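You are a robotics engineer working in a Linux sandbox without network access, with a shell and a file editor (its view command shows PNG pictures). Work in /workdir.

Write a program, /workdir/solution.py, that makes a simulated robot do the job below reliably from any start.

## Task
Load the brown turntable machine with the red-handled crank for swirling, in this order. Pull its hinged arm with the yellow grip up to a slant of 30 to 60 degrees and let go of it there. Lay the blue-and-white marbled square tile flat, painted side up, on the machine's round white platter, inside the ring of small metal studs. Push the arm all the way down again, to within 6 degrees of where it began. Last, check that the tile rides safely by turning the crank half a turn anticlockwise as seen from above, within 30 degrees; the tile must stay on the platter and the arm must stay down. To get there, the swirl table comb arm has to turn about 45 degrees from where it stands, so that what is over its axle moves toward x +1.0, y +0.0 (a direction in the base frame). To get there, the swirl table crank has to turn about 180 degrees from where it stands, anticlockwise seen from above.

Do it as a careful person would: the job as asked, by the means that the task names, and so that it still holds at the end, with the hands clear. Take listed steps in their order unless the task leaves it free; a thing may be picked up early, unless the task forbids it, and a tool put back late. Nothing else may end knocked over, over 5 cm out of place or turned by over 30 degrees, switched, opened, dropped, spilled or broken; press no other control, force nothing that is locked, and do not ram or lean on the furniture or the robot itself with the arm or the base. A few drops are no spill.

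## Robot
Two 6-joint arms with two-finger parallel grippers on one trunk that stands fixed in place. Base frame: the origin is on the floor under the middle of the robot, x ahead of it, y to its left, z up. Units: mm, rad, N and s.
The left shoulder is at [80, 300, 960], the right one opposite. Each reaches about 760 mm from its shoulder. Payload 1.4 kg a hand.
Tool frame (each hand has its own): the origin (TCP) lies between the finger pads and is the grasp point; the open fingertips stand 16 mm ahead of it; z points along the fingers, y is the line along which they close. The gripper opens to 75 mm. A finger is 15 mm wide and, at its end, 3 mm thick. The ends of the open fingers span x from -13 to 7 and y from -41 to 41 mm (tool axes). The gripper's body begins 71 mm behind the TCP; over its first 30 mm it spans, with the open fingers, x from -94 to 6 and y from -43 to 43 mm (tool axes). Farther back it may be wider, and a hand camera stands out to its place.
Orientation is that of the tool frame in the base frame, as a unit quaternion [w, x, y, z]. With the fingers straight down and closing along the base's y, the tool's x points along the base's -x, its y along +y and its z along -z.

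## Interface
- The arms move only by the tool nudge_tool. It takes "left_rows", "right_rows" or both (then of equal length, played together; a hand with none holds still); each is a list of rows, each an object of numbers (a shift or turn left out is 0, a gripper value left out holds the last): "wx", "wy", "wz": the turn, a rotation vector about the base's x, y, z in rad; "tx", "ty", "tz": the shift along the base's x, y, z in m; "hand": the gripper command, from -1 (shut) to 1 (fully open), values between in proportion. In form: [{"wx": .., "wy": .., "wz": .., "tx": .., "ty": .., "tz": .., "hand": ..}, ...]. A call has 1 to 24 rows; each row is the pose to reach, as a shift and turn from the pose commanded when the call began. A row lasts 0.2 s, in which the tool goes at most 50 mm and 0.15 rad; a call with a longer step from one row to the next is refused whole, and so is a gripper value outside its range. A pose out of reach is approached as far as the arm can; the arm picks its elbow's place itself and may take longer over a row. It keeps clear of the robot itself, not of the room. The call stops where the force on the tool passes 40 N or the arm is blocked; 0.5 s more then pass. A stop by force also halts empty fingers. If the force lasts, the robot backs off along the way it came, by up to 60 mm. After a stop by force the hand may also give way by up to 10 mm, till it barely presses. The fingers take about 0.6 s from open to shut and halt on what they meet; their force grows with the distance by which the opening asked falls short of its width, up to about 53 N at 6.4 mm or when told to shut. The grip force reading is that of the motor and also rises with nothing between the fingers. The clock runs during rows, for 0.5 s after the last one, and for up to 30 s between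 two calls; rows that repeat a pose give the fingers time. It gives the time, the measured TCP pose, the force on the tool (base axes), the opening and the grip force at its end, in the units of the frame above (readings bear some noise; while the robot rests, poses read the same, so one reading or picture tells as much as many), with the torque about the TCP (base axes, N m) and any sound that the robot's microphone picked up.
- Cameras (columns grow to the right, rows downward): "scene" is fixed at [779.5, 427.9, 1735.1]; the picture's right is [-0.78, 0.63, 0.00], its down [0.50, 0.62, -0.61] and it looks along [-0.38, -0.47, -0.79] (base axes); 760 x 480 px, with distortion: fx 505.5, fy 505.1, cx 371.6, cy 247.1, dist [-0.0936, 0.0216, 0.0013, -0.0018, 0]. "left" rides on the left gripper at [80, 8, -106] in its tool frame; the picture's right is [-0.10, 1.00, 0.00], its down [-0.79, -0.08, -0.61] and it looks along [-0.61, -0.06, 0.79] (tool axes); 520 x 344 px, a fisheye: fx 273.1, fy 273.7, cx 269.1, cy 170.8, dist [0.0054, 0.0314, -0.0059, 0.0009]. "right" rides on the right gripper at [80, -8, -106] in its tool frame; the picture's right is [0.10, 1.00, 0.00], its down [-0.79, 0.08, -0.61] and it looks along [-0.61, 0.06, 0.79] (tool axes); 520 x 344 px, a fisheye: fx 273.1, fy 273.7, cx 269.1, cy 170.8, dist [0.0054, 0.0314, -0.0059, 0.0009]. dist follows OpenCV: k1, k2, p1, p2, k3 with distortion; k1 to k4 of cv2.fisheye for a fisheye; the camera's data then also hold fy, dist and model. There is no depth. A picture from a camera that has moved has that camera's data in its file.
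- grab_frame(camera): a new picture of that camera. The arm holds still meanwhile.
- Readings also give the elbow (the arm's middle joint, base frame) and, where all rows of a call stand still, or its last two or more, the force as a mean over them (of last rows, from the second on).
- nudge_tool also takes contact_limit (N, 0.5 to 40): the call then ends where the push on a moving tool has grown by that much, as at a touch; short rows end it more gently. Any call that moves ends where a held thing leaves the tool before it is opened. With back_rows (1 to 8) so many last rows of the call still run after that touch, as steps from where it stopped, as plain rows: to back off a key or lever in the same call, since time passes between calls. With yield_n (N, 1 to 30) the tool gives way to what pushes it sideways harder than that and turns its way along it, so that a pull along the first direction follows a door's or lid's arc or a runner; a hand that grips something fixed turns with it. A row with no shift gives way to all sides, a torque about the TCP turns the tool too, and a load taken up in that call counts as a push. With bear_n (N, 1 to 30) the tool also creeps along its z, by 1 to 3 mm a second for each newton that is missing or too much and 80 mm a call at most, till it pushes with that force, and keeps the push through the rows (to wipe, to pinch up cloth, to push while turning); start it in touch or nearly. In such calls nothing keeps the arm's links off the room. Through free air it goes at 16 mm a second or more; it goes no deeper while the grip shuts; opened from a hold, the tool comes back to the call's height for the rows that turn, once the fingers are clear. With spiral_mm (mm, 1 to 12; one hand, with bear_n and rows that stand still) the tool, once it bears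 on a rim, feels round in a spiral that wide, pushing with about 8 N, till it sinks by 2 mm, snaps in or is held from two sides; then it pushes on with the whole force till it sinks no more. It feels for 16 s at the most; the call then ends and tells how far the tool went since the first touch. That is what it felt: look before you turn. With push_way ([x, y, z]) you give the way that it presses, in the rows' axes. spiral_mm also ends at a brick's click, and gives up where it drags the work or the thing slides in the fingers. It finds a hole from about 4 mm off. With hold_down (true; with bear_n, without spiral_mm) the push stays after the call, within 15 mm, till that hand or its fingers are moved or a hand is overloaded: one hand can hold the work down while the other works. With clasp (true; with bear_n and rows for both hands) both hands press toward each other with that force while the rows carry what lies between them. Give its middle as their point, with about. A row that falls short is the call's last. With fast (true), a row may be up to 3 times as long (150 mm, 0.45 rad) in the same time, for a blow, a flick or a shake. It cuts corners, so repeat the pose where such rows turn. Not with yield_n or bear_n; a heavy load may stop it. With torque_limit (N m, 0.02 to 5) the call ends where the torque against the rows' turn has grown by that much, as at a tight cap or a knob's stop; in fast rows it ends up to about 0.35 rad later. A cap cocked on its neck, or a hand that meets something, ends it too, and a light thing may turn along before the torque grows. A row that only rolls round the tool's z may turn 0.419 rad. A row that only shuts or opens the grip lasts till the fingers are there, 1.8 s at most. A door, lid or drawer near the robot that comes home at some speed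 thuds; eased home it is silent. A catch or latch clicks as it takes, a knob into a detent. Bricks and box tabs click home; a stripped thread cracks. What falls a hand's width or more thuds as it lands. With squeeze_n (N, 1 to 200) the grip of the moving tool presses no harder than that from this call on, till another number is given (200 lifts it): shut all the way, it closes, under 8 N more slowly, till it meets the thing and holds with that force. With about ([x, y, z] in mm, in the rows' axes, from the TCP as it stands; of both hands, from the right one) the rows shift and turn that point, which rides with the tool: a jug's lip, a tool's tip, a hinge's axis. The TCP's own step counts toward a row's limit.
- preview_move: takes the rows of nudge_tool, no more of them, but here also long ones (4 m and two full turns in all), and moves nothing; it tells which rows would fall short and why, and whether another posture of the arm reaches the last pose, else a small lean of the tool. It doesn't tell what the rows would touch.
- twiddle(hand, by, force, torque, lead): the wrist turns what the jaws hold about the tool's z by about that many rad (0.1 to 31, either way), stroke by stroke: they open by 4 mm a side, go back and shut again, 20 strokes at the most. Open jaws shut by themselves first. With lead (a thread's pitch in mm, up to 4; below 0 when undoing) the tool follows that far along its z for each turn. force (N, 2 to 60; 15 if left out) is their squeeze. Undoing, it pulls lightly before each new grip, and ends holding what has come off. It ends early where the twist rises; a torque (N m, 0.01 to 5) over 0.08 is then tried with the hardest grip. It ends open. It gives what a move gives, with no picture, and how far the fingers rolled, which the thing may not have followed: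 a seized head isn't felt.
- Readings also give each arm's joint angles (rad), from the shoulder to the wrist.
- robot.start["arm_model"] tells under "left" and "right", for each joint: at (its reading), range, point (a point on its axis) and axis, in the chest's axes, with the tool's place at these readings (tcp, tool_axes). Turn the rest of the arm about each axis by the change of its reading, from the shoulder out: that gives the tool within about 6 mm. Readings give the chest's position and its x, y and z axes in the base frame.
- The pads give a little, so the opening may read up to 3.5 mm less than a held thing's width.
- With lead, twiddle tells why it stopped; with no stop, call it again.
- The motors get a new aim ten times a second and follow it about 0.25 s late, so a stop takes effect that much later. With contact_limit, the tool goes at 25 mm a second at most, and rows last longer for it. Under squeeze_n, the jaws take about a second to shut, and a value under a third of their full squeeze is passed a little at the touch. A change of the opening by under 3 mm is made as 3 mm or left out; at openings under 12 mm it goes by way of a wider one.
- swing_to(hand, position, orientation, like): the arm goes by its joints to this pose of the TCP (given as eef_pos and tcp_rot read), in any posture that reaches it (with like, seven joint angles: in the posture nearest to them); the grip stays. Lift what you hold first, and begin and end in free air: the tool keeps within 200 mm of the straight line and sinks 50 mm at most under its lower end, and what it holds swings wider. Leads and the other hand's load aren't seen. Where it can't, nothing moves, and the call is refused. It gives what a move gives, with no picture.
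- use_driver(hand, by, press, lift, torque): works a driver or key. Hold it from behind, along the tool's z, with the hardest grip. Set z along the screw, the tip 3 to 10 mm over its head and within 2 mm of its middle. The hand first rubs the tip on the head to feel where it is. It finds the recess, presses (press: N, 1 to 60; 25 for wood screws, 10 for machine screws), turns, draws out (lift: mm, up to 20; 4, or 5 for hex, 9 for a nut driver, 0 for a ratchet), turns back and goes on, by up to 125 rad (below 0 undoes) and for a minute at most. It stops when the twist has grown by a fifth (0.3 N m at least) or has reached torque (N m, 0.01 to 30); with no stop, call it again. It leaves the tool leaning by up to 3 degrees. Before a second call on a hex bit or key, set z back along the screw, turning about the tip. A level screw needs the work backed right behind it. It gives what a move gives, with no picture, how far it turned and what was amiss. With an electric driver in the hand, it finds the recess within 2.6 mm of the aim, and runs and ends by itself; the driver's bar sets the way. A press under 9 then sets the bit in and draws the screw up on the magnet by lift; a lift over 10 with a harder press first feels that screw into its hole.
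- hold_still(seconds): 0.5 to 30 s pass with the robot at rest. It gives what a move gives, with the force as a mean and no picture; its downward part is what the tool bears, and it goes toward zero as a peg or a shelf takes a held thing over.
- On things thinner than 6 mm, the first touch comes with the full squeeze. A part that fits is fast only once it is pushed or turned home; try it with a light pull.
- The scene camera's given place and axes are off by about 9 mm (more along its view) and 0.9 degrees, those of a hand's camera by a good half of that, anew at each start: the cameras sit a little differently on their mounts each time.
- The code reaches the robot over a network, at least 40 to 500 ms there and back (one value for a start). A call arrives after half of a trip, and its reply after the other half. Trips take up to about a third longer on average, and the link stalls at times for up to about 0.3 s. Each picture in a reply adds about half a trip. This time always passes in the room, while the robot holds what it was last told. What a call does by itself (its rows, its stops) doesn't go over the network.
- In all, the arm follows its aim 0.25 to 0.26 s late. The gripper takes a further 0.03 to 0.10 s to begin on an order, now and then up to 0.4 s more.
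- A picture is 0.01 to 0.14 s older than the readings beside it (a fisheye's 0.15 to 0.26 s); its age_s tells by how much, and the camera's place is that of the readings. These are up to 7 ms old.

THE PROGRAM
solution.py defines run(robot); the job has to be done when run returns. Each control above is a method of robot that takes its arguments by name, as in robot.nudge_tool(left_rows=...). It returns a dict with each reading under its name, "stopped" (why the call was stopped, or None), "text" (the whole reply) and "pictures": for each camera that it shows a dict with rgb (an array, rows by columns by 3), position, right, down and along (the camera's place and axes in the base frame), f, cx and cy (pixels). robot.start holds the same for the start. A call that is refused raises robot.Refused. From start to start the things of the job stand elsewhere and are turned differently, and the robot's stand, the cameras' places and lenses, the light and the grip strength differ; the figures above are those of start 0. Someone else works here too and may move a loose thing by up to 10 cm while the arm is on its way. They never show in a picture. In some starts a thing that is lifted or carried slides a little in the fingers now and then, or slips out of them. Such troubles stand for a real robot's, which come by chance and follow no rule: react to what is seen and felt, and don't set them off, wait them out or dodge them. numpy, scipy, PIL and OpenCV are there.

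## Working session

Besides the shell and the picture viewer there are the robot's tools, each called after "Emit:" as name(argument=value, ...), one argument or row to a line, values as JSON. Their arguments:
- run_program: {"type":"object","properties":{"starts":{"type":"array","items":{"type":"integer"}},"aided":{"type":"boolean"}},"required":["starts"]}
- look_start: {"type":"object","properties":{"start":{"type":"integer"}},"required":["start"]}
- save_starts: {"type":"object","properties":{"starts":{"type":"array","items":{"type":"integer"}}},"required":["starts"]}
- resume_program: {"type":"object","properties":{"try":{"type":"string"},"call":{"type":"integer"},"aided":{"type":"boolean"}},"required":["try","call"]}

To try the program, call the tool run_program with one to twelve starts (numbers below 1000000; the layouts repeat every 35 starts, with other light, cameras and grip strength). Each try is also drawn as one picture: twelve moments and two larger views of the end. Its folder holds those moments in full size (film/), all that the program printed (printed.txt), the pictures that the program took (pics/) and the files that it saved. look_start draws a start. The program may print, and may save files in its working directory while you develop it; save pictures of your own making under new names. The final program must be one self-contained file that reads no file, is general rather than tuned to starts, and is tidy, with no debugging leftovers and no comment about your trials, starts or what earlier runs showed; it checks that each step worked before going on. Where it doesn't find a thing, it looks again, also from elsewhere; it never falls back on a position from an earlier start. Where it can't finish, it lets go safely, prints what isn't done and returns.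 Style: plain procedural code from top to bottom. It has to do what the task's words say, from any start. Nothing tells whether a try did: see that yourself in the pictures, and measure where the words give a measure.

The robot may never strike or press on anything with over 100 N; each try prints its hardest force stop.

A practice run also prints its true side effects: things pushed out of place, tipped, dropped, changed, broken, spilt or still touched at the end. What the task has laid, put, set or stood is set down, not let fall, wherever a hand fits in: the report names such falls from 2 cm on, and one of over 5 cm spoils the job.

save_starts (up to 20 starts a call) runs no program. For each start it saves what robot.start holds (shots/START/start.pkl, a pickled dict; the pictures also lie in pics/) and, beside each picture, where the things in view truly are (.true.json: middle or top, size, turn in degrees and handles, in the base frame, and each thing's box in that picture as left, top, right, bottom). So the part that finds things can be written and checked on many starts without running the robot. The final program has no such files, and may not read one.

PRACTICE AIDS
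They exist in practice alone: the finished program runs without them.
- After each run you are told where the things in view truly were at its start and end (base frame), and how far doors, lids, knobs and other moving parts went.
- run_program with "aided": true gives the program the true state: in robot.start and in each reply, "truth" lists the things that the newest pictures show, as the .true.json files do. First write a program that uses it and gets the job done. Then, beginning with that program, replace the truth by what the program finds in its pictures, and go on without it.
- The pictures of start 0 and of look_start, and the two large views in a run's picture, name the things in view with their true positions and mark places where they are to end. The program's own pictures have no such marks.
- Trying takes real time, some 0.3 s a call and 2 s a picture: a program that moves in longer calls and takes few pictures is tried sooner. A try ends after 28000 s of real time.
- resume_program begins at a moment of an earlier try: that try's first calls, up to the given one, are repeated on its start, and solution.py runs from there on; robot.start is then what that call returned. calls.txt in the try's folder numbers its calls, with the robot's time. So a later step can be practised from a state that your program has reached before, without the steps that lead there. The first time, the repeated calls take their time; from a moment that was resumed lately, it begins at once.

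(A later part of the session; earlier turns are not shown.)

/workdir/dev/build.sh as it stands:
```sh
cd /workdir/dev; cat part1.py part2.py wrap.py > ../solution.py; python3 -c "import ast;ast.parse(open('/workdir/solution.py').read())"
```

Emit:
run_program(
  starts=[105,106,107,108,109,110,111,112,113,114,115,116],
)

```text
start 105: the program ran to its end; ended at 227 s after 140 calls; force stops 0; side effects: none; picture: runs/019_start105/film.png
truly, at the start (base frame, mm): swirl table comb arm middle [666.0, 50.0, 982.0], turned to -0.0 degrees (shut 0.0, open 95.0); ceramic tile middle [467.0, 270.0, 887.0], turned -180.0 degrees; swirl table platter top top [610.0, 50.0, 925.0], turned -90.0 degrees; swirl table crank middle [510.0, -181.0, 935.0], turned to 0.0 degrees (shut 0.0, open 360.0); spin art machine power switch middle [408.0, 430.0, 943.0], turned to -0.0 degrees (shut 0.0, open 50.0); spin art machine speed dial middle [409.0, 550.0, 948.0], turned to 0.0 degrees (shut 0.0, open 120.0); tilt table deck middle [618.0, -500.0, 1008.0], turned to 0.0 degrees (shut 0.0, open 28.0); swirl table platter middle [610.0, 50.0, 919.0], turned to 0.0 degrees (shut 0.0, open 360.0)
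truly, at the end (base frame, mm): swirl table comb arm middle [666.0, 50.0, 982.0], turned to -0.0 degrees (shut 0.0, open 95.0); ceramic tile middle [612.0, 46.0, 928.0], turned -108.0 degrees; swirl table platter top top [610.0, 50.0, 925.0], turned -5.0 degrees; swirl table crank middle [511.0, -163.0, 935.0], turned to 170.8 degrees (shut 0.0, open 360.0); spin art machine power switch middle [408.0, 430.0, 943.0], turned to -0.0 degrees (shut 0.0, open 50.0); swirl table platter middle [610.0, 50.0, 919.0], turned to 85.4 degrees (shut 0.0, open 360.0); spin art machine speed dial middle [409.0, 550.0, 948.0], turned to 0.0 degrees (shut 0.0, open 120.0); tilt table deck middle [618.0, -500.0, 1008.0], turned to 0.0 degrees (shut 0.0, open 28.0); spin art machine lid middle [644.0, 549.0, 1076.0], turned to -0.0 degrees (shut 0.0, open 100.0); spin art machine platter middle [650.0, 550.0, 1033.0], turned to 0.0 degrees (shut 0.0, open 360.0)
truly, parts that move: swirl table comb arm turns from 0 (shut) to 95 (open) degrees: -0 at the start, -0 to 42.9 on the way, -0 at the end; swirl table crank turns from 0 (shut) to 360 (open) degrees: 0 at the start, 0 to 170.9 on the way, 170.8 at the end; spin art machine power switch turns from 0 (shut) to 50 (open) degrees: -0 at the start, -0 to -0 on the way, -0 at the end; spin art machine speed dial turns from 0 (shut) to 120 (open) degrees: 0 at the start, 0 to 0 on the way, 0 at the end; tilt table deck turns from 0 (shut) to 28 (open) degrees: 0 at the start, 0 to 0 on the way, 0 at the end; swirl table platter turns from 0 (shut) to 360 (open) degrees: 0 at the start, 0 to 85.4 on the way, 85.4 at the end; spin art machine lid turns from 0 (shut) to 100 (open) degrees: -0 at the start, -0 to -0 on the way, -0 at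 the end; spin art machine platter turns from 0 (shut) to 360 (open) degrees: 0 at the start, 0 to 0 on the way, 0 at the end
Done: the tile is on the platter, the arm is down and the crank has made half a turn.

start 106: the program ran to its end; ended at 197 s after 136 calls; force stops 0; side effects: none; picture: runs/019_start106/film.png
truly, at the start (base frame, mm): swirl table comb arm middle [616.0, 50.0, 982.0], turned to -0.0 degrees (shut 0.0, open 95.0); ceramic tile middle [423.0, 270.0, 887.0], turned -180.0 degrees; swirl table platter top top [560.0, 50.0, 925.0], turned -90.0 degrees; swirl table crank middle [460.0, -181.0, 935.0], turned to 0.0 degrees (shut 0.0, open 360.0); spin art machine power switch middle [358.0, 430.0, 943.0], turned to -0.0 degrees (shut 0.0, open 50.0); swirl table platter middle [560.0, 50.0, 919.0], turned to 0.0 degrees (shut 0.0, open 360.0); tilt table deck middle [568.0, -500.0, 1008.0], turned to 0.0 degrees (shut 0.0, open 28.0)
truly, at the end (base frame, mm): swirl table comb arm middle [616.0, 50.0, 982.0], turned to -0.0 degrees (shut 0.0, open 95.0); ceramic tile middle [559.0, 47.0, 928.0], turned -110.0 degrees; swirl table platter top top [560.0, 50.0, 925.0], turned -4.0 degrees; swirl table crank middle [461.0, -163.0, 935.0], turned to 171.5 degrees (shut 0.0, open 360.0); spin art machine power switch middle [358.0, 430.0, 943.0], turned to -0.0 degrees (shut 0.0, open 50.0); swirl table platter middle [560.0, 50.0, 919.0], turned to 85.7 degrees (shut 0.0, open 360.0); spin art machine speed dial middle [359.0, 550.0, 948.0], turned to 0.0 degrees (shut 0.0, open 120.0); tilt table deck middle [568.0, -500.0, 1008.0], turned to 0.0 degrees (shut 0.0, open 28.0); spin art machine lid middle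 [594.0, 549.0, 1076.0], turned to -0.0 degrees (shut 0.0, open 100.0); spin art machine platter middle [600.0, 550.0, 1033.0], turned to 0.0 degrees (shut 0.0, open 360.0)
truly, parts that move: swirl table comb arm turns from 0 (shut) to 95 (open) degrees: -0 at the start, -0 to 44.1 on the way, -0 at the end; swirl table crank turns from 0 (shut) to 360 (open) degrees: 0 at the start, 0 to 171.5 on the way, 171.5 at the end; spin art machine power switch turns from 0 (shut) to 50 (open) degrees: -0 at the start, -0 to -0 on the way, -0 at the end; swirl table platter turns from 0 (shut) to 360 (open) degrees: 0 at the start, 0 to 85.7 on the way, 85.7 at the end; tilt table deck turns from 0 (shut) to 28 (open) degrees: 0 at the start, 0 to 0 on the way, 0 at the end; spin art machine lid turns from 0 (shut) to 100 (open) degrees: -0 at the start, -0 to -0 on the way, -0 at the end; spin art machine platter turns from 0 (shut) to 360 (open) degrees: 0 at the start, 0 to 0 on the way, 0 at the end; spin art machine speed dial turns from 0 (shut) to 120 (open) degrees: 0 at the start, 0 to 0 on the way, 0 at the end
Done: the tile is on the platter, the arm is down and the crank has made half a turn.

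start 107: the program ran to its end; ended at 188 s after 138 calls; force stops 0; side effects: none; picture: runs/019_start107/film.png
truly, at the start (base frame, mm): swirl table comb arm middle [616.0, 150.0, 982.0], turned to -0.0 degrees (shut 0.0, open 95.0); ceramic tile middle [429.0, 370.0, 887.0], turned -180.0 degrees; swirl table platter top top [560.0, 150.0, 925.0], turned -90.0 degrees; swirl table crank middle [460.0, -81.0, 935.0], turned to 0.0 degrees (shut 0.0, open 360.0); spin art machine power switch middle [358.0, 530.0, 943.0], turned to -0.0 degrees (shut 0.0, open 50.0); swirl table platter middle [560.0, 150.0, 919.0], turned to 0.0 degrees (shut 0.0, open 360.0); tilt table deck middle [568.0, -400.0, 1008.0], turned to 0.0 degrees (shut 0.0, open 28.0)
truly, at the end (base frame, mm): swirl table comb arm middle [616.0, 150.0, 982.0], turned to -0.0 degrees (shut 0.0, open 95.0); ceramic tile middle [553.0, 151.0, 928.0], turned -97.0 degrees; swirl table platter top top [560.0, 150.0, 925.0], turned 1.0 degrees; swirl table crank middle [460.0, -63.0, 935.0], turned to 181.6 degrees (shut 0.0, open 360.0); spin art machine power switch middle [358.0, 530.0, 943.0], turned to -0.0 degrees (shut 0.0, open 50.0); swirl table platter middle [560.0, 150.0, 919.0], turned to 90.8 degrees (shut 0.0, open 360.0); spin art machine speed dial middle [359.0, 650.0, 948.0], turned to 0.0 degrees (shut 0.0, open 120.0); tilt table deck middle [568.0, -400.0, 1008.0], turned to 0.0 degrees (shut 0.0, open 28.0); spin art machine lid middle [594.0, 649.0, 1076.0], turned to -0.0 degrees (shut 0.0, open 100.0); spin art machine platter middle [600.0, 650.0, 1033.0], turned to 0.0 degrees (shut 0.0, open 360.0)
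truly, parts that move: swirl table comb arm turns from 0 (shut) to 95 (open) degrees: -0 at the start, -0 to 43.2 on the way, -0 at the end; swirl table crank turns from 0 (shut) to 360 (open) degrees: 0 at the start, -0.1 to 181.7 on the way, 181.6 at the end; spin art machine power switch turns from 0 (shut) to 50 (open) degrees: -0 at the start, -0 to -0 on the way, -0 at the end; swirl table platter turns from 0 (shut) to 360 (open) degrees: 0 at the start, 0 to 90.8 on the way, 90.8 at the end; tilt table deck turns from 0 (shut) to 28 (open) degrees: 0 at the start, 0 to 0 on the way, 0 at the end; spin art machine speed dial turns from 0 (shut) to 120 (open) degrees: 0 at the start, 0 to 0 on the way, 0 at the end; spin art machine lid turns from 0 (shut) to 100 (open) degrees: -0 at the start, -0 to -0 on the way, -0 at the end; spin art machine platter turns from 0 (shut) to 360 (open) degrees: 0 at the start, 0 to 0 on the way, 0 at the end
Done: the tile is on the platter, the arm is down and the crank has made half a turn.

start 108: the program ran to its end; ended at 193 s after 138 calls; force stops 0; side effects: none; picture: runs/019_start108/film.png
truly, at the start (base frame, mm): swirl table comb arm middle [666.0, 100.0, 982.0], turned to -0.0 degrees (shut 0.0, open 95.0); ceramic tile middle [486.0, 320.0, 887.0], turned -180.0 degrees; swirl table platter top top [610.0, 100.0, 925.0], turned -90.0 degrees; swirl table crank middle [510.0, -131.0, 935.0], turned to 0.0 degrees (shut 0.0, open 360.0); spin art machine power switch middle [408.0, 480.0, 943.0], turned to -0.0 degrees (shut 0.0, open 50.0); spin art machine speed dial middle [409.0, 600.0, 948.0], turned to 0.0 degrees (shut 0.0, open 120.0); tilt table deck middle [618.0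, -450.0, 1008.0], turned to 0.0 degrees (shut 0.0, open 28.0); swirl table platter middle [610.0, 100.0, 919.0], turned to 0.0 degrees (shut 0.0, open 360.0)
truly, at the end (base frame, mm): swirl table comb arm middle [666.0, 100.0, 982.0], turned to 0.0 degrees (shut 0.0, open 95.0); ceramic tile middle [612.0, 93.0, 928.0], turned -103.0 degrees; swirl table platter top top [610.0, 100.0, 925.0], turned -2.0 degrees; swirl table crank middle [511.0, -113.0, 935.0], turned to 175.8 degrees (shut 0.0, open 360.0); spin art machine power switch middle [408.0, 480.0, 943.0], turned to -0.0 degrees (shut 0.0, open 50.0); swirl table platter middle [610.0, 100.0, 919.0], turned to 87.9 degrees (shut 0.0, open 360.0); spin art machine speed dial middle [409.0, 600.0, 948.0], turned to 0.0 degrees (shut 0.0, open 120.0); tilt table deck middle [618.0, -450.0, 1008.0], turned to 0.0 degrees (shut 0.0, open 28.0); spin art machine lid middle [644.0, 599.0, 1076.0], turned to -0.0 degrees (shut 0.0, open 100.0); spin art machine platter middle [650.0, 600.0, 1033.0], turned to 0.0 degrees (shut 0.0, open 360.0)
truly, parts that move: swirl table comb arm turns from 0 (shut) to 95 (open) degrees: -0 at the start, -0 to 43.5 on the way, 0 at the end; swirl table crank turns from 0 (shut) to 360 (open) degrees: 0 at the start, -0.1 to 175.8 on the way, 175.8 at the end; spin art machine power switch turns from 0 (shut) to 50 (open) degrees: -0 at the start, -0 to -0 on the way, -0 at the end; spin art machine speed dial turns from 0 (shut) to 120 (open) degrees: 0 at the start, 0 to 0 on the way, 0 at the end; tilt table deck turns from 0 (shut) to 28 (open) degrees: 0 at the start, 0 to 0 on the way, 0 at the end; swirl table platter turns from 0 (shut) to 360 (open) degrees: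 0 at the start, -0.1 to 87.9 on the way, 87.9 at the end; spin art machine lid turns from 0 (shut) to 100 (open) degrees: -0 at the start, -0 to -0 on the way, -0 at the end; spin art machine platter turns from 0 (shut) to 360 (open) degrees: 0 at the start, 0 to 0 on the way, 0 at the end
Done: the tile is on the platter, the arm is down and the crank has made half a turn.

start 109: the program ran to its end; ended at 235 s after 135 calls; force stops 0; side effects: none; picture: runs/019_start109/film.png
truly, at the start (base frame, mm): swirl table comb arm middle [616.0, 50.0, 982.0], turned to -0.0 degrees (shut 0.0, open 95.0); ceramic tile middle [419.0, 270.0, 887.0], turned -180.0 degrees; swirl table platter top top [560.0, 50.0, 925.0], turned -90.0 degrees; swirl table crank middle [460.0, -181.0, 935.0], turned to 0.0 degrees (shut 0.0, open 360.0); spin art machine power switch middle [358.0, 430.0, 943.0], turned to -0.0 degrees (shut 0.0, open 50.0); swirl table platter middle [560.0, 50.0, 919.0], turned to 0.0 degrees (shut 0.0, open 360.0); tilt table deck middle [568.0, -500.0, 1008.0], turned to 0.0 degrees (shut 0.0, open 28.0)
truly, at the end (base frame, mm): swirl table comb arm middle [616.0, 50.0, 982.0], turned to -0.0 degrees (shut 0.0, open 95.0); ceramic tile middle [564.0, 49.0, 928.0], turned -109.0 degrees; swirl table platter top top [560.0, 50.0, 925.0], turned -2.0 degrees; swirl table crank middle [461.0, -163.0, 935.0], turned to 175.3 degrees (shut 0.0, open 360.0); spin art machine power switch middle [358.0, 430.0, 943.0], turned to -0.0 degrees (shut 0.0, open 50.0); swirl table platter middle [560.0, 50.0, 919.0], turned to 87.7 degrees (shut 0.0, open 360.0); spin art machine speed dial middle [359.0, 550.0, 948.0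], turned to 0.0 degrees (shut 0.0, open 120.0); tilt table deck middle [568.0, -500.0, 1008.0], turned to 0.0 degrees (shut 0.0, open 28.0); spin art machine lid middle [594.0, 549.0, 1076.0], turned to -0.0 degrees (shut 0.0, open 100.0); spin art machine platter middle [600.0, 550.0, 1033.0], turned to 0.0 degrees (shut 0.0, open 360.0)
truly, parts that move: swirl table comb arm turns from 0 (shut) to 95 (open) degrees: -0 at the start, -0 to 43.9 on the way, -0 at the end; swirl table crank turns from 0 (shut) to 360 (open) degrees: 0 at the start, -0.5 to 175.6 on the way, 175.3 at the end; spin art machine power switch turns from 0 (shut) to 50 (open) degrees: -0 at the start, -0 to -0 on the way, -0 at the end; swirl table platter turns from 0 (shut) to 360 (open) degrees: 0 at the start, -0.2 to 87.8 on the way, 87.7 at the end; tilt table deck turns from 0 (shut) to 28 (open) degrees: 0 at the start, 0 to 0 on the way, 0 at the end; spin art machine lid turns from 0 (shut) to 100 (open) degrees: -0 at the start, -0 to -0 on the way, -0 at the end; spin art machine platter turns from 0 (shut) to 360 (open) degrees: 0 at the start, 0 to 0 on the way, 0 at the end; spin art machine speed dial turns from 0 (shut) to 120 (open) degrees: 0 at the start, 0 to 0 on the way, 0 at the end
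Done: the tile is on the platter, the arm is down and the crank has made half a turn.

start 110: the program ran to its end; ended at 184 s after 135 calls; force stops 0; side effects: none; picture: runs/019_start110/film.png
truly, at the start (base frame, mm): swirl table comb arm middle [616.0, 100.0, 982.0], turned to -0.0 degrees (shut 0.0, open 95.0); ceramic tile middle [442.0, 320.0, 887.0], turned -180.0 degrees; swirl table platter top top [560.0, 100.0, 925.0], turned -90.0 degrees; swirl table crank middle [460.0, -131.0, 935.0], turned to 0.0 degrees (shut 0.0, open 360.0); spin art machine power switch middle [358.0, 480.0, 943.0], turned to -0.0 degrees (shut 0.0, open 50.0); swirl table platter middle [560.0, 100.0, 919.0], turned to 0.0 degrees (shut 0.0, open 360.0); tilt table deck middle [568.0, -450.0, 1008.0], turned to 0.0 degrees (shut 0.0, open 28.0); spin art machine platter middle [600.0, 600.0, 1033.0], turned to 0.0 degrees (shut 0.0, open 360.0)
truly, at the end (base frame, mm): swirl table comb arm middle [616.0, 100.0, 982.0], turned to 0.0 degrees (shut 0.0, open 95.0); ceramic tile middle [560.0, 100.0, 928.0], turned -103.0 degrees; swirl table platter top top [560.0, 100.0, 925.0], turned -1.0 degrees; swirl table crank middle [460.0, -113.0, 935.0], turned to 178.6 degrees (shut 0.0, open 360.0); swirl table platter middle [560.0, 100.0, 919.0], turned to 89.3 degrees (shut 0.0, open 360.0); spin art machine power switch middle [358.0, 480.0, 943.0], turned to -0.0 degrees (shut 0.0, open 50.0); spin art machine speed dial middle [359.0, 600.0, 948.0], turned to 0.0 degrees (shut 0.0, open 120.0); tilt table deck middle [568.0, -450.0, 1008.0], turned to 0.0 degrees (shut 0.0, open 28.0); spin art machine lid middle [594.0, 599.0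, 1076.0], turned to -0.0 degrees (shut 0.0, open 100.0); spin art machine platter middle [600.0, 600.0, 1033.0], turned to 0.0 degrees (shut 0.0, open 360.0)
truly, parts that move: swirl table comb arm turns from 0 (shut) to 95 (open) degrees: -0 at the start, -0 to 44 on the way, 0 at the end; swirl table crank turns from 0 (shut) to 360 (open) degrees: 0 at the start, 0 to 178.6 on the way, 178.6 at the end; spin art machine power switch turns from 0 (shut) to 50 (open) degrees: -0 at the start, -0 to -0 on the way, -0 at the end; swirl table platter turns from 0 (shut) to 360 (open) degrees: 0 at the start, 0 to 89.3 on the way, 89.3 at the end; tilt table deck turns from 0 (shut) to 28 (open) degrees: 0 at the start, 0 to 0 on the way, 0 at the end; spin art machine platter turns from 0 (shut) to 360 (open) degrees: 0 at the start, 0 to 0 on the way, 0 at the end; spin art machine lid turns from 0 (shut) to 100 (open) degrees: -0 at the start, -0 to -0 on the way, -0 at the end; spin art machine speed dial turns from 0 (shut) to 120 (open) degrees: 0 at the start, 0 to 0 on the way, 0 at the end
Done: the tile is on the platter, the arm is down and the crank has made half a turn.

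start 111: the program ran to its end; ended at 38 s after 27 calls; force stops 0; side effects: none; picture: runs/019_start111/film.png
truly, at the start (base frame, mm): swirl table comb arm middle [666.0, 0.0, 982.0], turned to -0.0 degrees (shut 0.0, open 95.0); ceramic tile middle [482.0, 220.0, 887.0], turned -180.0 degrees; swirl table platter top top [610.0, 0.0, 925.0], turned -90.0 degrees; swirl table crank middle [510.0, -231.0, 935.0], turned to 0.0 degrees (shut 0.0, open 360.0); spin art machine power switch middle [408.0, 380.0, 943.0], turned to -0.0 degrees (shut 0.0, open 50.0); spin art machine speed dial middle [409.0, 500.0, 948.0], turned to 0.0 degrees (shut 0.0, open 120.0); tilt table deck middle [618.0, -550.0, 1008.0], turned to 0.0 degrees (shut 0.0, open 28.0); swirl table platter middle [610.0, 0.0, 919.0], turned to 0.0 degrees (shut 0.0, open 360.0); spin art machine lid middle [644.0, 499.0, 1076.0], turned to -0.0 degrees (shut 0.0, open 100.0)
truly, at the end (base frame, mm): swirl table comb arm middle [705.0, 0.0, 1066.0], turned to 44.2 degrees (shut 0.0, open 95.0); ceramic tile middle [482.0, 220.0, 887.0], turned -180.0 degrees; swirl table platter top top [610.0, 0.0, 925.0], turned -90.0 degrees; swirl table crank middle [510.0, -231.0, 935.0], turned to 0.0 degrees (shut 0.0, open 360.0); tilt table deck middle [618.0, -550.0, 1008.0], turned to 0.0 degrees (shut 0.0, open 28.0); swirl table platter middle [610.0, 0.0, 919.0], turned to 0.0 degrees (shut 0.0, open 360.0)
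truly, parts that move: swirl table comb arm turns from 0 (shut) to 95 (open) degrees: -0 at the start, -0 to 44.8 on the way, 44.2 at the end; swirl table crank turns from 0 (shut) to 360 (open) degrees: 0 at the start, 0 to 0 on the way, 0 at the end; spin art machine power switch turns from 0 (shut) to 50 (open) degrees: -0 at the start, -0 to -0 on the way, -0 at the end; spin art machine speed dial turns from 0 (shut) to 120 (open) degrees: 0 at the start, 0 to 0 on the way, 0 at the end; tilt table deck turns from 0 (shut) to 28 (open) degrees: 0 at the start, 0 to 0 on the way, 0 at the end; swirl table platter turns from 0 (shut) to 360 (open) degrees: 0 at the start, 0 to 0 on the way, 0 at the end; spin art machine lid turns from 0 (shut) to 100 (open) degrees: -0 at the start, -0 to -0 on the way, -0 at the end; spin art machine platter turns from 0 (shut) to 360 (open) degrees: 0 at the start, 0 to 0 on the way, 0 at the end
Stopped, as the left hand cannot reach where it has to go. Not done: raising the arm, laying the tile, lowering the arm, turning the crank, the last check.

start 112: the program ran to its end; ended at 188 s after 142 calls; force stops 0; side effects: none; picture: runs/019_start112/film.png
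truly, at the start (base frame, mm): swirl table comb arm middle [666.0, 100.0, 982.0], turned to -0.0 degrees (shut 0.0, open 95.0); ceramic tile middle [481.0, 320.0, 887.0], turned -180.0 degrees; swirl table platter top top [610.0, 100.0, 925.0], turned -90.0 degrees; swirl table crank middle [510.0, -131.0, 935.0], turned to 0.0 degrees (shut 0.0, open 360.0); spin art machine power switch middle [408.0, 480.0, 943.0], turned to -0.0 degrees (shut 0.0, open 50.0); tilt table deck middle [618.0, -450.0, 1008.0], turned to 0.0 degrees (shut 0.0, open 28.0); swirl table platter middle [610.0, 100.0, 919.0], turned to 0.0 degrees (shut 0.0, open 360.0)
truly, at the end (base frame, mm): swirl table comb arm middle [666.0, 100.0, 982.0], turned to -0.0 degrees (shut 0.0, open 95.0); ceramic tile middle [608.0, 93.0, 928.0], turned -103.0 degrees; swirl table platter top top [610.0, 100.0, 925.0], turned -2.0 degrees; swirl table crank middle [511.0, -113.0, 935.0], turned to 175.4 degrees (shut 0.0, open 360.0); spin art machine power switch middle [408.0, 480.0, 943.0], turned to -0.0 degrees (shut 0.0, open 50.0); swirl table platter middle [610.0, 100.0, 919.0], turned to 87.7 degrees (shut 0.0, open 360.0); spin art machine speed dial middle [409.0, 600.0, 948.0], turned to 0.0 degrees (shut 0.0, open 120.0); tilt table deck middle [618.0, -450.0, 1008.0], turned to 0.0 degrees (shut 0.0, open 28.0); spin art machine lid middle [644.0, 599.0, 1076.0], turned to -0.0 degrees (shut 0.0, open 100.0); spin art machine platter middle [650.0, 600.0, 1033.0], turned to 0.0 degrees (shut 0.0, open 360.0)
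truly, parts that move: swirl table comb arm turns from 0 (shut) to 95 (open) degrees: -0 at the start, -0 to 42.8 on the way, -0 at the end; swirl table crank turns from 0 (shut) to 360 (open) degrees: 0 at the start, -0.1 to 175.4 on the way, 175.4 at the end; spin art machine power switch turns from 0 (shut) to 50 (open) degrees: -0 at the start, -0 to -0 on the way, -0 at the end; tilt table deck turns from 0 (shut) to 28 (open) degrees: 0 at the start, 0 to 0 on the way, 0 at the end; swirl table platter turns from 0 (shut) to 360 (open) degrees: 0 at the start, -0.1 to 87.7 on the way, 87.7 at the end; spin art machine speed dial turns from 0 (shut) to 120 (open) degrees: 0 at the start, 0 to 0 on the way, 0 at the end; spin art machine lid turns from 0 (shut) to 100 (open) degrees: -0 at the start, -0 to -0 on the way, -0 at the end; spin art machine platter turns from 0 (shut) to 360 (open) degrees: 0 at the start, 0 to 0 on the way, 0 at the end
Done: the tile is on the platter, the arm is down and the crank has made half a turn.

start 113: the program ran to its end; ended at 191 s after 139 calls; force stops 0; side effects: none; picture: runs/019_start113/film.png
truly, at the start (base frame, mm): swirl table comb arm middle [666.0, 0.0, 982.0], turned to -0.0 degrees (shut 0.0, open 95.0); ceramic tile middle [478.0, 220.0, 887.0], turned -180.0 degrees; swirl table platter top top [610.0, 0.0, 925.0], turned -90.0 degrees; swirl table crank middle [510.0, -231.0, 935.0], turned to 0.0 degrees (shut 0.0, open 360.0); spin art machine power switch middle [408.0, 380.0, 943.0], turned to -0.0 degrees (shut 0.0, open 50.0); spin art machine speed dial middle [409.0, 500.0, 948.0], turned to 0.0 degrees (shut 0.0, open 120.0); tilt table deck middle [618.0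, -550.0, 1008.0], turned to 0.0 degrees (shut 0.0, open 28.0); spin art machine platter middle [650.0, 500.0, 1033.0], turned to 0.0 degrees (shut 0.0, open 360.0); swirl table platter middle [610.0, 0.0, 919.0], turned to 0.0 degrees (shut 0.0, open 360.0); spin art machine lid middle [644.0, 499.0, 1076.0], turned to -0.0 degrees (shut 0.0, open 100.0)
truly, at the end (base frame, mm): swirl table comb arm middle [666.0, 0.0, 982.0], turned to -0.0 degrees (shut 0.0, open 95.0); ceramic tile middle [612.0, -4.0, 928.0], turned -106.0 degrees; swirl table platter top top [610.0, 0.0, 925.0], turned -1.0 degrees; swirl table crank middle [510.0, -213.0, 935.0], turned to 177.6 degrees (shut 0.0, open 360.0); spin art machine power switch middle [408.0, 380.0, 943.0], turned to -0.0 degrees (shut 0.0, open 50.0); swirl table platter middle [610.0, 0.0, 919.0], turned to 88.8 degrees (shut 0.0, open 360.0); spin art machine speed dial middle [409.0, 500.0, 948.0], turned to 0.0 degrees (shut 0.0, open 120.0); tilt table deck middle [618.0, -550.0, 1008.0], turned to 0.0 degrees (shut 0.0, open 28.0); spin art machine lid middle [644.0, 499.0, 1076.0], turned to -0.0 degrees (shut 0.0, open 100.0); spin art machine platter middle [650.0, 500.0, 1033.0], turned to 0.0 degrees (shut 0.0, open 360.0)
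truly, parts that move: swirl table comb arm turns from 0 (shut) to 95 (open) degrees: -0 at the start, -0 to 44.6 on the way, -0 at the end; swirl table crank turns from 0 (shut) to 360 (open) degrees: 0 at the start, -0.8 to 177.6 on the way, 177.6 at the end; spin art machine power switch turns from 0 (shut) to 50 (open) degrees: -0 at the start, -0 to -0 on the way, -0 at the end; spin art machine speed dial turns from 0 (shut) to 120 (open) degrees: 0 at the start, 0 to 0 on the way, 0 at the end; tilt table deck turns from 0 (shut) to 28 (open) degrees: 0 at the start, 0 to 0 on the way, 0 at the end; spin art machine platter turns from 0 (shut) to 360 (open) degrees: 0 at the start, 0 to 0 on the way, 0 at the end; swirl table platter turns from 0 (shut) to 360 (open) degrees: 0 at the start, -0.4 to 88.8 on the way, 88.8 at the end; spin art machine lid turns from 0 (shut) to 100 (open) degrees: -0 at the start, -0 to -0 on the way, -0 at the end
Done: the tile is on the platter, the arm is down and the crank has made half a turn.

start 114: the program ran to its end; ended at 199 s after 145 calls; force stops 0; side effects: none; picture: runs/019_start114/film.png
truly, at the start (base frame, mm): swirl table comb arm middle [616.0, 50.0, 982.0], turned to -0.0 degrees (shut 0.0, open 95.0); ceramic tile middle [420.0, 270.0, 887.0], turned -180.0 degrees; swirl table platter top top [560.0, 50.0, 925.0], turned -90.0 degrees; swirl table crank middle [460.0, -181.0, 935.0], turned to 0.0 degrees (shut 0.0, open 360.0); spin art machine power switch middle [358.0, 430.0, 943.0], turned to -0.0 degrees (shut 0.0, open 50.0); swirl table platter middle [560.0, 50.0, 919.0], turned to 0.0 degrees (shut 0.0, open 360.0); tilt table deck middle [568.0, -500.0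, 1008.0], turned to 0.0 degrees (shut 0.0, open 28.0)
truly, at the end (base frame, mm): swirl table comb arm middle [616.0, 50.0, 982.0], turned to -0.0 degrees (shut 0.0, open 95.0); ceramic tile middle [556.0, 43.0, 928.0], turned -106.0 degrees; swirl table platter top top [560.0, 50.0, 925.0], turned -1.0 degrees; swirl table crank middle [460.0, -163.0, 935.0], turned to 178.9 degrees (shut 0.0, open 360.0); spin art machine power switch middle [358.0, 430.0, 943.0], turned to -0.0 degrees (shut 0.0, open 50.0); swirl table platter middle [560.0, 50.0, 919.0], turned to 89.4 degrees (shut 0.0, open 360.0); spin art machine speed dial middle [359.0, 550.0, 948.0], turned to 0.0 degrees (shut 0.0, open 120.0); tilt table deck middle [568.0, -500.0, 1008.0], turned to 0.0 degrees (shut 0.0, open 28.0); spin art machine lid middle [594.0, 549.0, 1076.0], turned to -0.0 degrees (shut 0.0, open 100.0); spin art machine platter middle [600.0, 550.0, 1033.0], turned to 0.0 degrees (shut 0.0, open 360.0)
truly, parts that move: swirl table comb arm turns from 0 (shut) to 95 (open) degrees: -0 at the start, -0 to 43.4 on the way, -0 at the end; swirl table crank turns from 0 (shut) to 360 (open) degrees: 0 at the start, 0 to 178.9 on the way, 178.9 at the end; spin art machine power switch turns from 0 (shut) to 50 (open) degrees: -0 at the start, -0 to -0 on the way, -0 at the end; swirl table platter turns from 0 (shut) to 360 (open) degrees: 0 at the start, 0 to 89.4 on the way, 89.4 at the end; tilt table deck turns from 0 (shut) to 28 (open) degrees: 0 at the start, 0 to 0 on the way, 0 at the end; spin art machine lid turns from 0 (shut) to 100 (open) degrees: -0 at the start, -0 to -0 on the way, -0 at the end; spin art machine platter turns from 0 (shut) to 360 (open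) degrees: 0 at the start, 0 to 0 on the way, 0 at the end; spin art machine speed dial turns from 0 (shut) to 120 (open) degrees: 0 at the start, 0 to 0 on the way, 0 at the end
Done: the tile is on the platter, the arm is down and the crank has made half a turn.

start 115: the program ran to its end; ended at 200 s after 140 calls; force stops 0; side effects: none; picture: runs/019_start115/film.png
truly, at the start (base frame, mm): swirl table comb arm middle [666.0, 0.0, 982.0], turned to -0.0 degrees (shut 0.0, open 95.0); ceramic tile middle [456.0, 220.0, 887.0], turned -180.0 degrees; swirl table platter top top [610.0, 0.0, 925.0], turned -90.0 degrees; swirl table crank middle [510.0, -231.0, 935.0], turned to 0.0 degrees (shut 0.0, open 360.0); spin art machine power switch middle [408.0, 380.0, 943.0], turned to -0.0 degrees (shut 0.0, open 50.0); spin art machine speed dial middle [409.0, 500.0, 948.0], turned to 0.0 degrees (shut 0.0, open 120.0); tilt table deck middle [618.0, -550.0, 1008.0], turned to 0.0 degrees (shut 0.0, open 28.0); spin art machine platter middle [650.0, 500.0, 1033.0], turned to 0.0 degrees (shut 0.0, open 360.0); swirl table platter middle [610.0, 0.0, 919.0], turned to 0.0 degrees (shut 0.0, open 360.0); spin art machine lid middle [644.0, 499.0, 1076.0], turned to -0.0 degrees (shut 0.0, open 100.0)
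truly, at the end (base frame, mm): swirl table comb arm middle [666.0, 0.0, 982.0], turned to 0.0 degrees (shut 0.0, open 95.0); ceramic tile middle [609.0, 3.0, 928.0], turned -108.0 degrees; swirl table platter top top [610.0, 0.0, 925.0], turned -4.0 degrees; swirl table crank middle [511.0, -213.0, 935.0], turned to 172.6 degrees (shut 0.0, open 360.0); spin art machine power switch middle [408.0, 380.0, 943.0], turned to -0.0 degrees (shut 0.0, open 50.0); swirl table platter middle [610.0, 0.0, 919.0], turned to 86.3 degrees (shut 0.0, open 360.0); spin art machine speed dial middle [409.0, 500.0, 948.0], turned to 0.0 degrees (shut 0.0, open 120.0); tilt table deck middle [618.0, -550.0, 1008.0], turned to 0.0 degrees (shut 0.0, open 28.0); spin art machine lid middle [644.0, 499.0, 1076.0], turned to -0.0 degrees (shut 0.0, open 100.0); spin art machine platter middle [650.0, 500.0, 1033.0], turned to 0.0 degrees (shut 0.0, open 360.0)
truly, parts that move: swirl table comb arm turns from 0 (shut) to 95 (open) degrees: -0 at the start, -0 to 44.8 on the way, 0 at the end; swirl table crank turns from 0 (shut) to 360 (open) degrees: 0 at the start, -3.5 to 172.6 on the way, 172.6 at the end; spin art machine power switch turns from 0 (shut) to 50 (open) degrees: -0 at the start, -0 to -0 on the way, -0 at the end; spin art machine speed dial turns from 0 (shut) to 120 (open) degrees: 0 at the start, 0 to 0 on the way, 0 at the end; tilt table deck turns from 0 (shut) to 28 (open) degrees: 0 at the start, 0 to 0 on the way, 0 at the end; spin art machine platter turns from 0 (shut) to 360 (open) degrees: 0 at the start, 0 to 0 on the way, 0 at the end; swirl table platter turns from 0 (shut) to 360 (open) degrees: 0 at the start, -1.8 to 86.3 on the way, 86.3 at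 the end; spin art machine lid turns from 0 (shut) to 100 (open) degrees: -0 at the start, -0 to -0 on the way, -0 at the end
Done: the tile is on the platter, the arm is down and the crank has made half a turn.

start 116: the program ran to its end; ended at 201 s after 136 calls; force stops 0; side effects: none; picture: runs/019_start116/film.png
truly, at the start (base frame, mm): swirl table comb arm middle [666.0, 100.0, 982.0], turned to -0.0 degrees (shut 0.0, open 95.0); ceramic tile middle [474.0, 320.0, 887.0], turned -180.0 degrees; swirl table platter top top [610.0, 100.0, 925.0], turned -90.0 degrees; swirl table crank middle [510.0, -131.0, 935.0], turned to 0.0 degrees (shut 0.0, open 360.0); spin art machine power switch middle [408.0, 480.0, 943.0], turned to -0.0 degrees (shut 0.0, open 50.0); spin art machine speed dial middle [409.0, 600.0, 948.0], turned to 0.0 degrees (shut 0.0, open 120.0); swirl table platter middle [610.0, 100.0, 919.0], turned to 0.0 degrees (shut 0.0, open 360.0); tilt table deck middle [618.0, -450.0, 1008.0], turned to 0.0 degrees (shut 0.0, open 28.0)
truly, at the end (base frame, mm): swirl table comb arm middle [666.0, 100.0, 982.0], turned to -0.0 degrees (shut 0.0, open 95.0); ceramic tile middle [612.0, 93.0, 928.0], turned -102.0 degrees; swirl table platter top top [610.0, 100.0, 925.0], turned -2.0 degrees; swirl table crank middle [510.0, -113.0, 935.0], turned to 176.8 degrees (shut 0.0, open 360.0); spin art machine power switch middle [408.0, 480.0, 943.0], turned to -0.0 degrees (shut 0.0, open 50.0); swirl table platter middle [610.0, 100.0, 919.0], turned to 88.4 degrees (shut 0.0, open 360.0); spin art machine speed dial middle [409.0, 600.0, 948.0], turned to 0.0 degrees (shut 0.0, open 120.0); tilt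 table deck middle [618.0, -450.0, 1008.0], turned to 0.0 degrees (shut 0.0, open 28.0); spin art machine lid middle [644.0, 599.0, 1076.0], turned to -0.0 degrees (shut 0.0, open 100.0); spin art machine platter middle [650.0, 600.0, 1033.0], turned to 0.0 degrees (shut 0.0, open 360.0)
truly, parts that move: swirl table comb arm turns from 0 (shut) to 95 (open) degrees: -0 at the start, -0 to 43.3 on the way, -0 at the end; swirl table crank turns from 0 (shut) to 360 (open) degrees: 0 at the start, 0 to 176.9 on the way, 176.8 at the end; spin art machine power switch turns from 0 (shut) to 50 (open) degrees: -0 at the start, -0 to -0 on the way, -0 at the end; spin art machine speed dial turns from 0 (shut) to 120 (open) degrees: 0 at the start, 0 to 0 on the way, 0 at the end; swirl table platter turns from 0 (shut) to 360 (open) degrees: 0 at the start, 0 to 88.4 on the way, 88.4 at the end; tilt table deck turns from 0 (shut) to 28 (open) degrees: 0 at the start, 0 to 0 on the way, 0 at the end; spin art machine lid turns from 0 (shut) to 100 (open) degrees: -0 at the start, -0 to -0 on the way, -0 at the end; spin art machine platter turns from 0 (shut) to 360 (open) degrees: 0 at the start, 0 to 0 on the way, 0 at the end
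Done: the tile is on the platter, the arm is down and the crank has made half a turn.
```

```bash
cd /workdir/runs/019_start111; ls . pics film; cat calls.txt | cut -c1-260; cat printed.txt
```

```text
.:
calls.txt
film
film.png
pics
printed.txt
solution.py

film:
00_0s.png
01_5s.png
02_5s.png
03_12s.png
04_20s.png
05_20s.png
06_26s.png
07_26s.png
08_31s.png
09_38s.png
10_38s.png
11_38s.png

pics:
000_left.json
000_left.png
000_right.json
000_right.png
000_scene.json
000_scene.png
003_left.json
003_left.png
007_left.json
007_left.png
010_left.json
010_left.png
014_left.json
014_left.png
1 2.0 s nudge_tool
2 3.2 s hold_still
3 3.4 s grab_frame
4 5.0 s nudge_tool
5 6.2 s hold_still
6 6.2 s grab_frame
7 8.1 s nudge_tool
8 9.2 s hold_still
9 9.3 s grab_frame
10 11.6 s nudge_tool
11 12.7 s hold_still
12 12.8 s grab_frame
13 14.3 s nudge_tool
14 15.1 s nudge_tool
15 15.9 s nudge_tool
16 20.4 s nudge_tool
17 25.0 s nudge_tool
18 25.8 s nudge_tool
19 26.6 s nudge_tool
20 27.6 s nudge_tool
21 28.4 s nudge_tool
22 29.8 s nudge_tool
23 31.4 s nudge_tool
24 33.8 s nudge_tool
25 34.8 s nudge_tool
26 35.8 s nudge_tool
27 37.8 s nudge_tool
Stopped, as the left hand cannot reach where it has to go. Not done: raising the arm, laying the tile, lowering the arm, turning the crank, the last check.
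```

View /workdir/runs/019_start111/film.png

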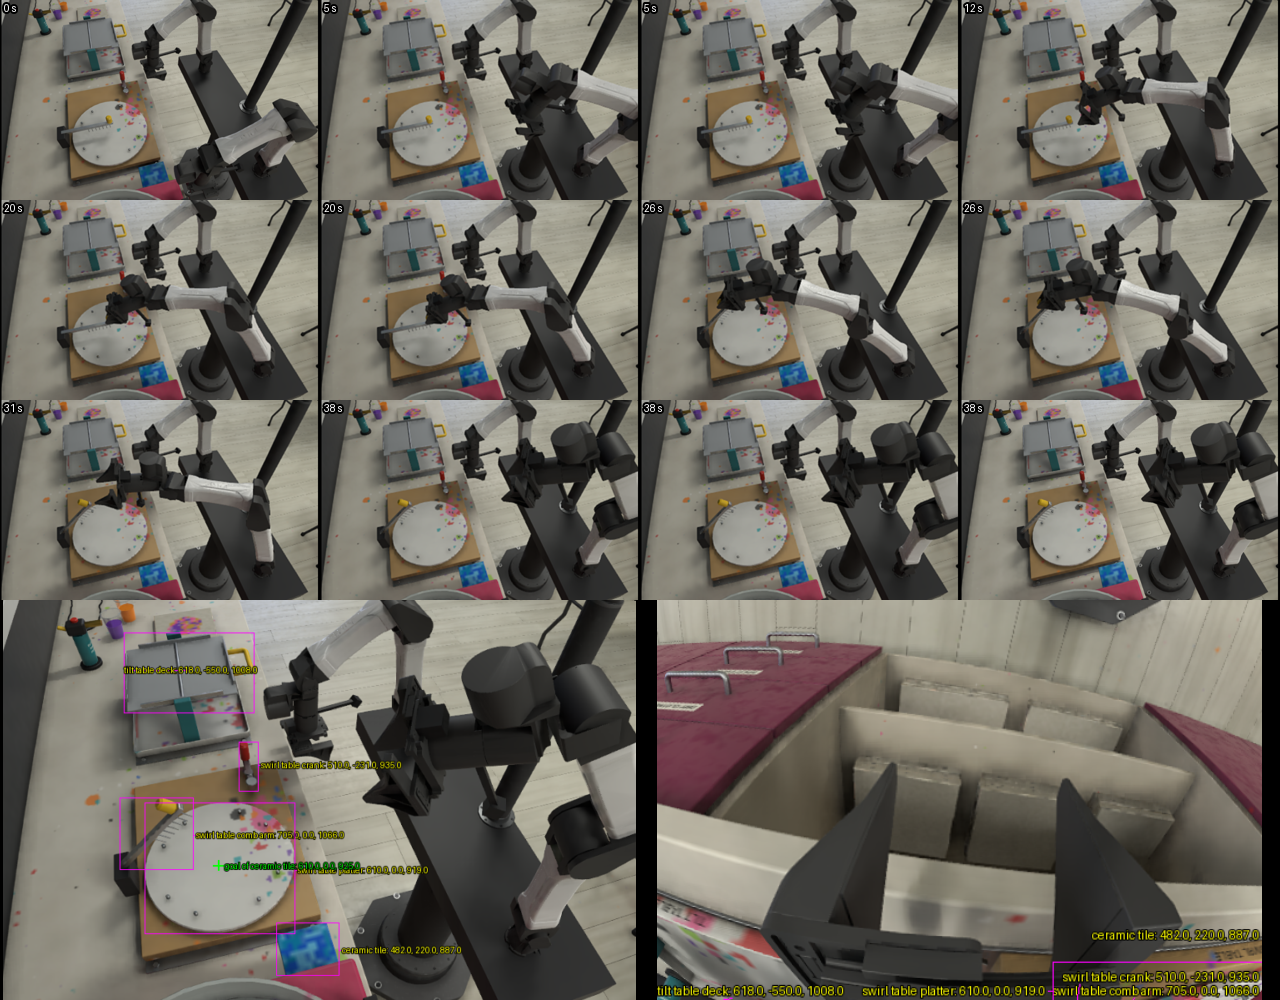

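```bash
cd /workdir/dev; sh build.sh; cat ../runs/019_start111/pics/014_left.json
```

```text
{"position": [429.5, 47.8, 1004.2], "right": [0.2548, 0.9648, 0.0665], "down": [-0.1405, -0.0311, 0.9896], "along": [0.9568, -0.2614, 0.1277], "f": 273.1, "cx": 269.1, "cy": 170.8, "fy": 273.7, "dist": [0.0054, 0.0314, -0.0059, 0.0009], "model": "fisheye", "age_s": 0.225}
```

Emit:
run_program(
  starts=[111],
)

```text
start 111: the program ran to its end; ended at 213 s after 159 calls; force stops 0; side effects: none; picture: runs/020_start111/film.png
truly, at the start (base frame, mm): swirl table comb arm middle [666.0, 0.0, 982.0], turned to -0.0 degrees (shut 0.0, open 95.0); ceramic tile middle [482.0, 220.0, 887.0], turned -180.0 degrees; swirl table platter top top [610.0, 0.0, 925.0], turned -90.0 degrees; swirl table crank middle [510.0, -231.0, 935.0], turned to 0.0 degrees (shut 0.0, open 360.0); spin art machine power switch middle [408.0, 380.0, 943.0], turned to -0.0 degrees (shut 0.0, open 50.0); spin art machine speed dial middle [409.0, 500.0, 948.0], turned to 0.0 degrees (shut 0.0, open 120.0); tilt table deck middle [618.0, -550.0, 1008.0], turned to 0.0 degrees (shut 0.0, open 28.0); swirl table platter middle [610.0, 0.0, 919.0], turned to 0.0 degrees (shut 0.0, open 360.0); spin art machine lid middle [644.0, 499.0, 1076.0], turned to -0.0 degrees (shut 0.0, open 100.0)
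truly, at the end (base frame, mm): swirl table comb arm middle [666.0, 0.0, 982.0], turned to 0.0 degrees (shut 0.0, open 95.0); ceramic tile middle [614.0, -7.0, 928.0], turned -106.0 degrees; swirl table platter top top [610.0, 0.0, 925.0], turned -2.0 degrees; swirl table crank middle [510.0, -213.0, 935.0], turned to 176.8 degrees (shut 0.0, open 360.0); spin art machine power switch middle [408.0, 380.0, 943.0], turned to -0.0 degrees (shut 0.0, open 50.0); swirl table platter middle [610.0, 0.0, 919.0], turned to 88.4 degrees (shut 0.0, open 360.0); spin art machine speed dial middle [409.0, 500.0, 948.0], turned to 0.0 degrees (shut 0.0, open 120.0); tilt table deck middle [618.0, -550.0, 1008.0], turned to 0.0 degrees (shut 0.0, open 28.0); spin art machine lid middle [644.0, 499.0, 1076.0], turned to -0.0 degrees (shut 0.0, open 100.0); spin art machine platter middle [650.0, 500.0, 1033.0], turned to 0.0 degrees (shut 0.0, open 360.0)
truly, parts that move: swirl table comb arm turns from 0 (shut) to 95 (open) degrees: -0 at the start, -0 to 45.6 on the way, 0 at the end; swirl table crank turns from 0 (shut) to 360 (open) degrees: 0 at the start, -0.1 to 176.9 on the way, 176.8 at the end; spin art machine power switch turns from 0 (shut) to 50 (open) degrees: -0 at the start, -0 to -0 on the way, -0 at the end; spin art machine speed dial turns from 0 (shut) to 120 (open) degrees: 0 at the start, 0 to 0 on the way, 0 at the end; tilt table deck turns from 0 (shut) to 28 (open) degrees: 0 at the start, 0 to 0 on the way, 0 at the end; swirl table platter turns from 0 (shut) to 360 (open) degrees: 0 at the start, -0.1 to 88.4 on the way, 88.4 at the end; spin art machine lid turns from 0 (shut) to 100 (open) degrees: -0 at the start, -0 to -0 on the way, -0 at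 the end; spin art machine platter turns from 0 (shut) to 360 (open) degrees: 0 at the start, 0 to 0 on the way, 0 at the end
Done: the tile is on the platter, the arm is down and the crank has made half a turn.
```

```bash
cd /workdir/runs/020_start111; head -48 log.txt | cut -c1-220; cat > /workdir/solution.py <<'E'
def run(robot):
    s = robot.start
    print(s["text"][:1500])
E
```

```text
   # machine [604.5  -5.8 936.6]
   # red (1.0, array([-0.4,  1.5, -1.5]))
  1   2.0 l travel/raise_hand        n 5 lead[0.4 0.7 3.8] -> [-315.8  300.    86.2] F[2.  1.1 0.1] gap 75.0 0N  
  3 pic left 
  4   5.0 l travel/raise_hand        n 5 lead[ 0.6 -0.5 -0.7] -> [-316.   170.5  125.7] F[-3.   3.1 -5.2] gap 75.0 0N  
  6 pic left 
  7   8.1 l travel/survey/comb_angle n 6 lead[ 3.  -0.3  1.1] -> [-188.   145.3  173.9] F[-6.2  1.3 -4.5] gap 75.0 0N  
  9 pic left 
   # look left True 131/0.73 rot [ 0.7 -3.4 -1. ] pos [-9.3 -5.1 21.5] mount [  76.6    9.3 -102.3]
   # yellow (-1.0, array([ 0.1,  0.4, -0.3]))
 10  11.4 l travel/swing_comb/set_co n 7 lead[ 1.2 -3.  -2.9] -> [-57.7  13.1 104.5] F[ 2.4 -0.9  1.7] gap 75.0 0N  
 12 pic left 
   # close_in (-1.0, array([1. , 3.5, 1.1]))
 13  14.1 l swing_comb/set_comb      n 4 lead[ 0.9  2.1 -3.6] -> [-9.4 -2.1 80.3] F[-10.4   6.8  -4.2] gap 75.0 0N  
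 14  14.9 l swing_comb/set_comb      n 1 lead[ 0.3  3.4 -8.2] -> [-7.8 -1.2 81.2] F[-1.9  0.   2.9] gap 75.0 0N  
 15  15.7 l swing_comb/set_comb      n 1 lead[-0.8  2.7 -7.4] -> [-7.4  0.7 75.9] F[ 5.6 -2.8  2.6] gap 75.0 0N  
 16  20.3 l set_fingers/swing_comb/s n 2 lead[-1.6  0.4 -6.1] -> [-6.6  3.  74.6] F[-0.3 -1.   1.4] gap 21.4 16N  
 17  24.9 l swing_comb/set_comb      n20 lead[ 4.1 -2.2 15.3] -> [ 63.5   2.1 189.1] F[-11.1   5.7  -5.3] gap 21.4 16N  
 18  25.7 l swing_comb/set_comb      n 1 lead[ 1.9 -4.  44.6] -> [ 69.7   1.9 175.1] F[-2.4  1.5 -2.5] gap 21.4 16N  row 1 (row 1: the arm is stretched; short by 5.0 mm and 0.0 rad)
 19  26.4 l swing_comb/set_comb      n 2 lead[ 0.7 -4.2 18. ] -> [ 67.8   2.3 208.3] F[-4.   2.3 -1.7] gap 21.4 16N  row 1 (row 1: the arm is stretched; short by 10.0 mm and 0.017 rad)
 20  27.2 l let_go/swing_comb/set_co n 1 lead[-0.1 -0.6 -0.1] -> [ 67.9   2.9 208.4] F[-4.5  3.  -2.1] gap 21.4 16N  
 21  28.6 l set_fingers/let_go/swing n 2 lead[  0.2   1.8 -29.5] -> [ 67.6   0.5 237.8] F[-1.8  1.3  1.2] gap 75.0 0N  
 22  30.0 l let_go/swing_comb/set_co n 4 lead[ -5.5   5.5 -14.5] -> [  4.9   9.4 257.7] F[ 3.8 -1.9 -0.3] gap 75.0 0N  
 23  32.4 l travel/survey/comb_angle n 9 lead[ -4.    6.3 -17.7] -> [-180.9  138.7  192.7] F[ 0.2 -0.7 -2.6] gap 75.0 0N  
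 25 pic left 
   # look left True 129/0.77 129/0.77 rot [ 0.9 -3.4 -0.8] pos [-9.3 -5.8 20.7] mount [  76.6    9.3 -102.2]
   # yellow (46.0, array([-0.4, -0.7, -0.1]))
 26  35.8 l travel/search_tile/load_ n 7 lead[  1.1   4.6 -20.8] -> [-176.1  200.4   90.8] F[-10.3   1.5  -4.4] gap 75.0 0N  
 28 pic left 
   # look left True 130/0.85 131/0.86 rot [ 1.2 -3.2 -1.5] pos [-6.6 -6.7 17.7] mount [  76.6    9.3 -102.2]
   # tile (array([-129.7,  220.4,  -36.3]), array([-0.9,  1.1, -0.1]))
 31  38.8 l set_fingers/push_tile/lo n 2 lead[  0.6   2.9 -14.4] -> [-173.1  199.9   87.7] F[-1.4  0.9 -0.9] gap 28.3 0N  
 32  41.2 l push_tile/load_tile      n 9 lead[ -0.1   5.1 -11.9] -> [-64.4 212.9   2. ] F[-2.1  0.1  0.9] gap 28.3 0N  
 33  42.0 l push_tile/load_tile      n 1 lead[  0.    4.1 -10.5] -> [-64.7 218.5 -10.5] F[ 6.1 -1.4  1.8] gap 28.3 0N  
 34  43.1 l push_tile/load_tile      n 2 lead[ -0.3   1.6 -13.4] -> [-64.2 216.4 -10.5] F[ 2.4 -0.1  1.2] gap 28.3 0N  
 35  44.0 l push_tile/load_tile      n 2 lead[ -0.7   2.3 -14.1] -> [-64.  216.4 -15.8] F[ 5.3 -0.4  1.6] gap 28.3 0N  
 36  44.8 l push_tile/load_tile      n 1 lead[ -0.8   2.4 -13.8] -> [-64.  216.5 -16. ] F[ 2.2 -0.8  1.4] gap 28.3 0N  
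 37  45.6 l push_tile/load_tile      n 1 lead[ -0.9   2.5 -13.7] -> [-64.  216.5 -16.1] F[ 1.7 -1.   0.8] gap 28.3 0N  
 38  47.2 l push_tile/load_tile      n 5 lead[-3.3  0.4 -6.5] -> [-83.2 217.6 -17.4] F[ 7.4 -0.2  0.5] gap 28.3 0N  
 39  48.8 l push_tile/load_tile      n 5 lead[-5.5  0.3 -9. ] -> [-103.   217.7  -14.9] F[ 6.  -0.2  0. ] gap 28.3 0N  
 40  50.4 l push_tile/load_tile      n 5 lead[-4.5  0.8 -9.4] -> [-125.9  217.2  -14.5] F[4.9 0.3 0.3] gap 28.3 0N  
 41  52.0 l push_tile/load_tile      n 5 lead[ -4.5   0.  -10.6] -> [-147.9  218.1  -13.3] F[6.1 0.2 0.8] gap 28.3 0N  
 42  53.2 l push_tile/load_tile      n 3 lead[ -8.8   0.  -18.9] -> [-148.1  218.1  -15.6] F[4.4 0.9 4.2] gap 28.3 1N  
 43  54.1 l push_tile/load_tile      n 1 lead[ -9.3   0.  -19.1] -> [-148.1  218.1  -15.7] F[4.  0.  3.9] gap 28.3 0N  
 44  54.9 l push_tile/load_tile      n 1 lead[ -9.5   0.  -19. ] -> [-148.1  218.1  -15.7] F[ 4.8 -0.5  3.8] gap 28.3 0N  
 45  57.7 l travel/push_tile/load_ti n11 lead[ 0.3  1.7 -3.5] -> [-136.4  216.3   54.8] F[-1.4  0.5 -2.6] gap 28.3 0N  
 46  58.9 l set_fingers/push_tile/lo n 2 lead[-0.2  1.4 -6.2] -> [-136.   216.1   58.6] F[ 1.2  0.3 -0.9] gap 75.0 0N  
 47  60.1 l travel/search_tile/load_ n 3 lead[ -0.2  -1.3 -11.9] -> [-174.8  206.3   81.9] F[-7.7  2.2 -3.6] gap 75.0 0N  
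```

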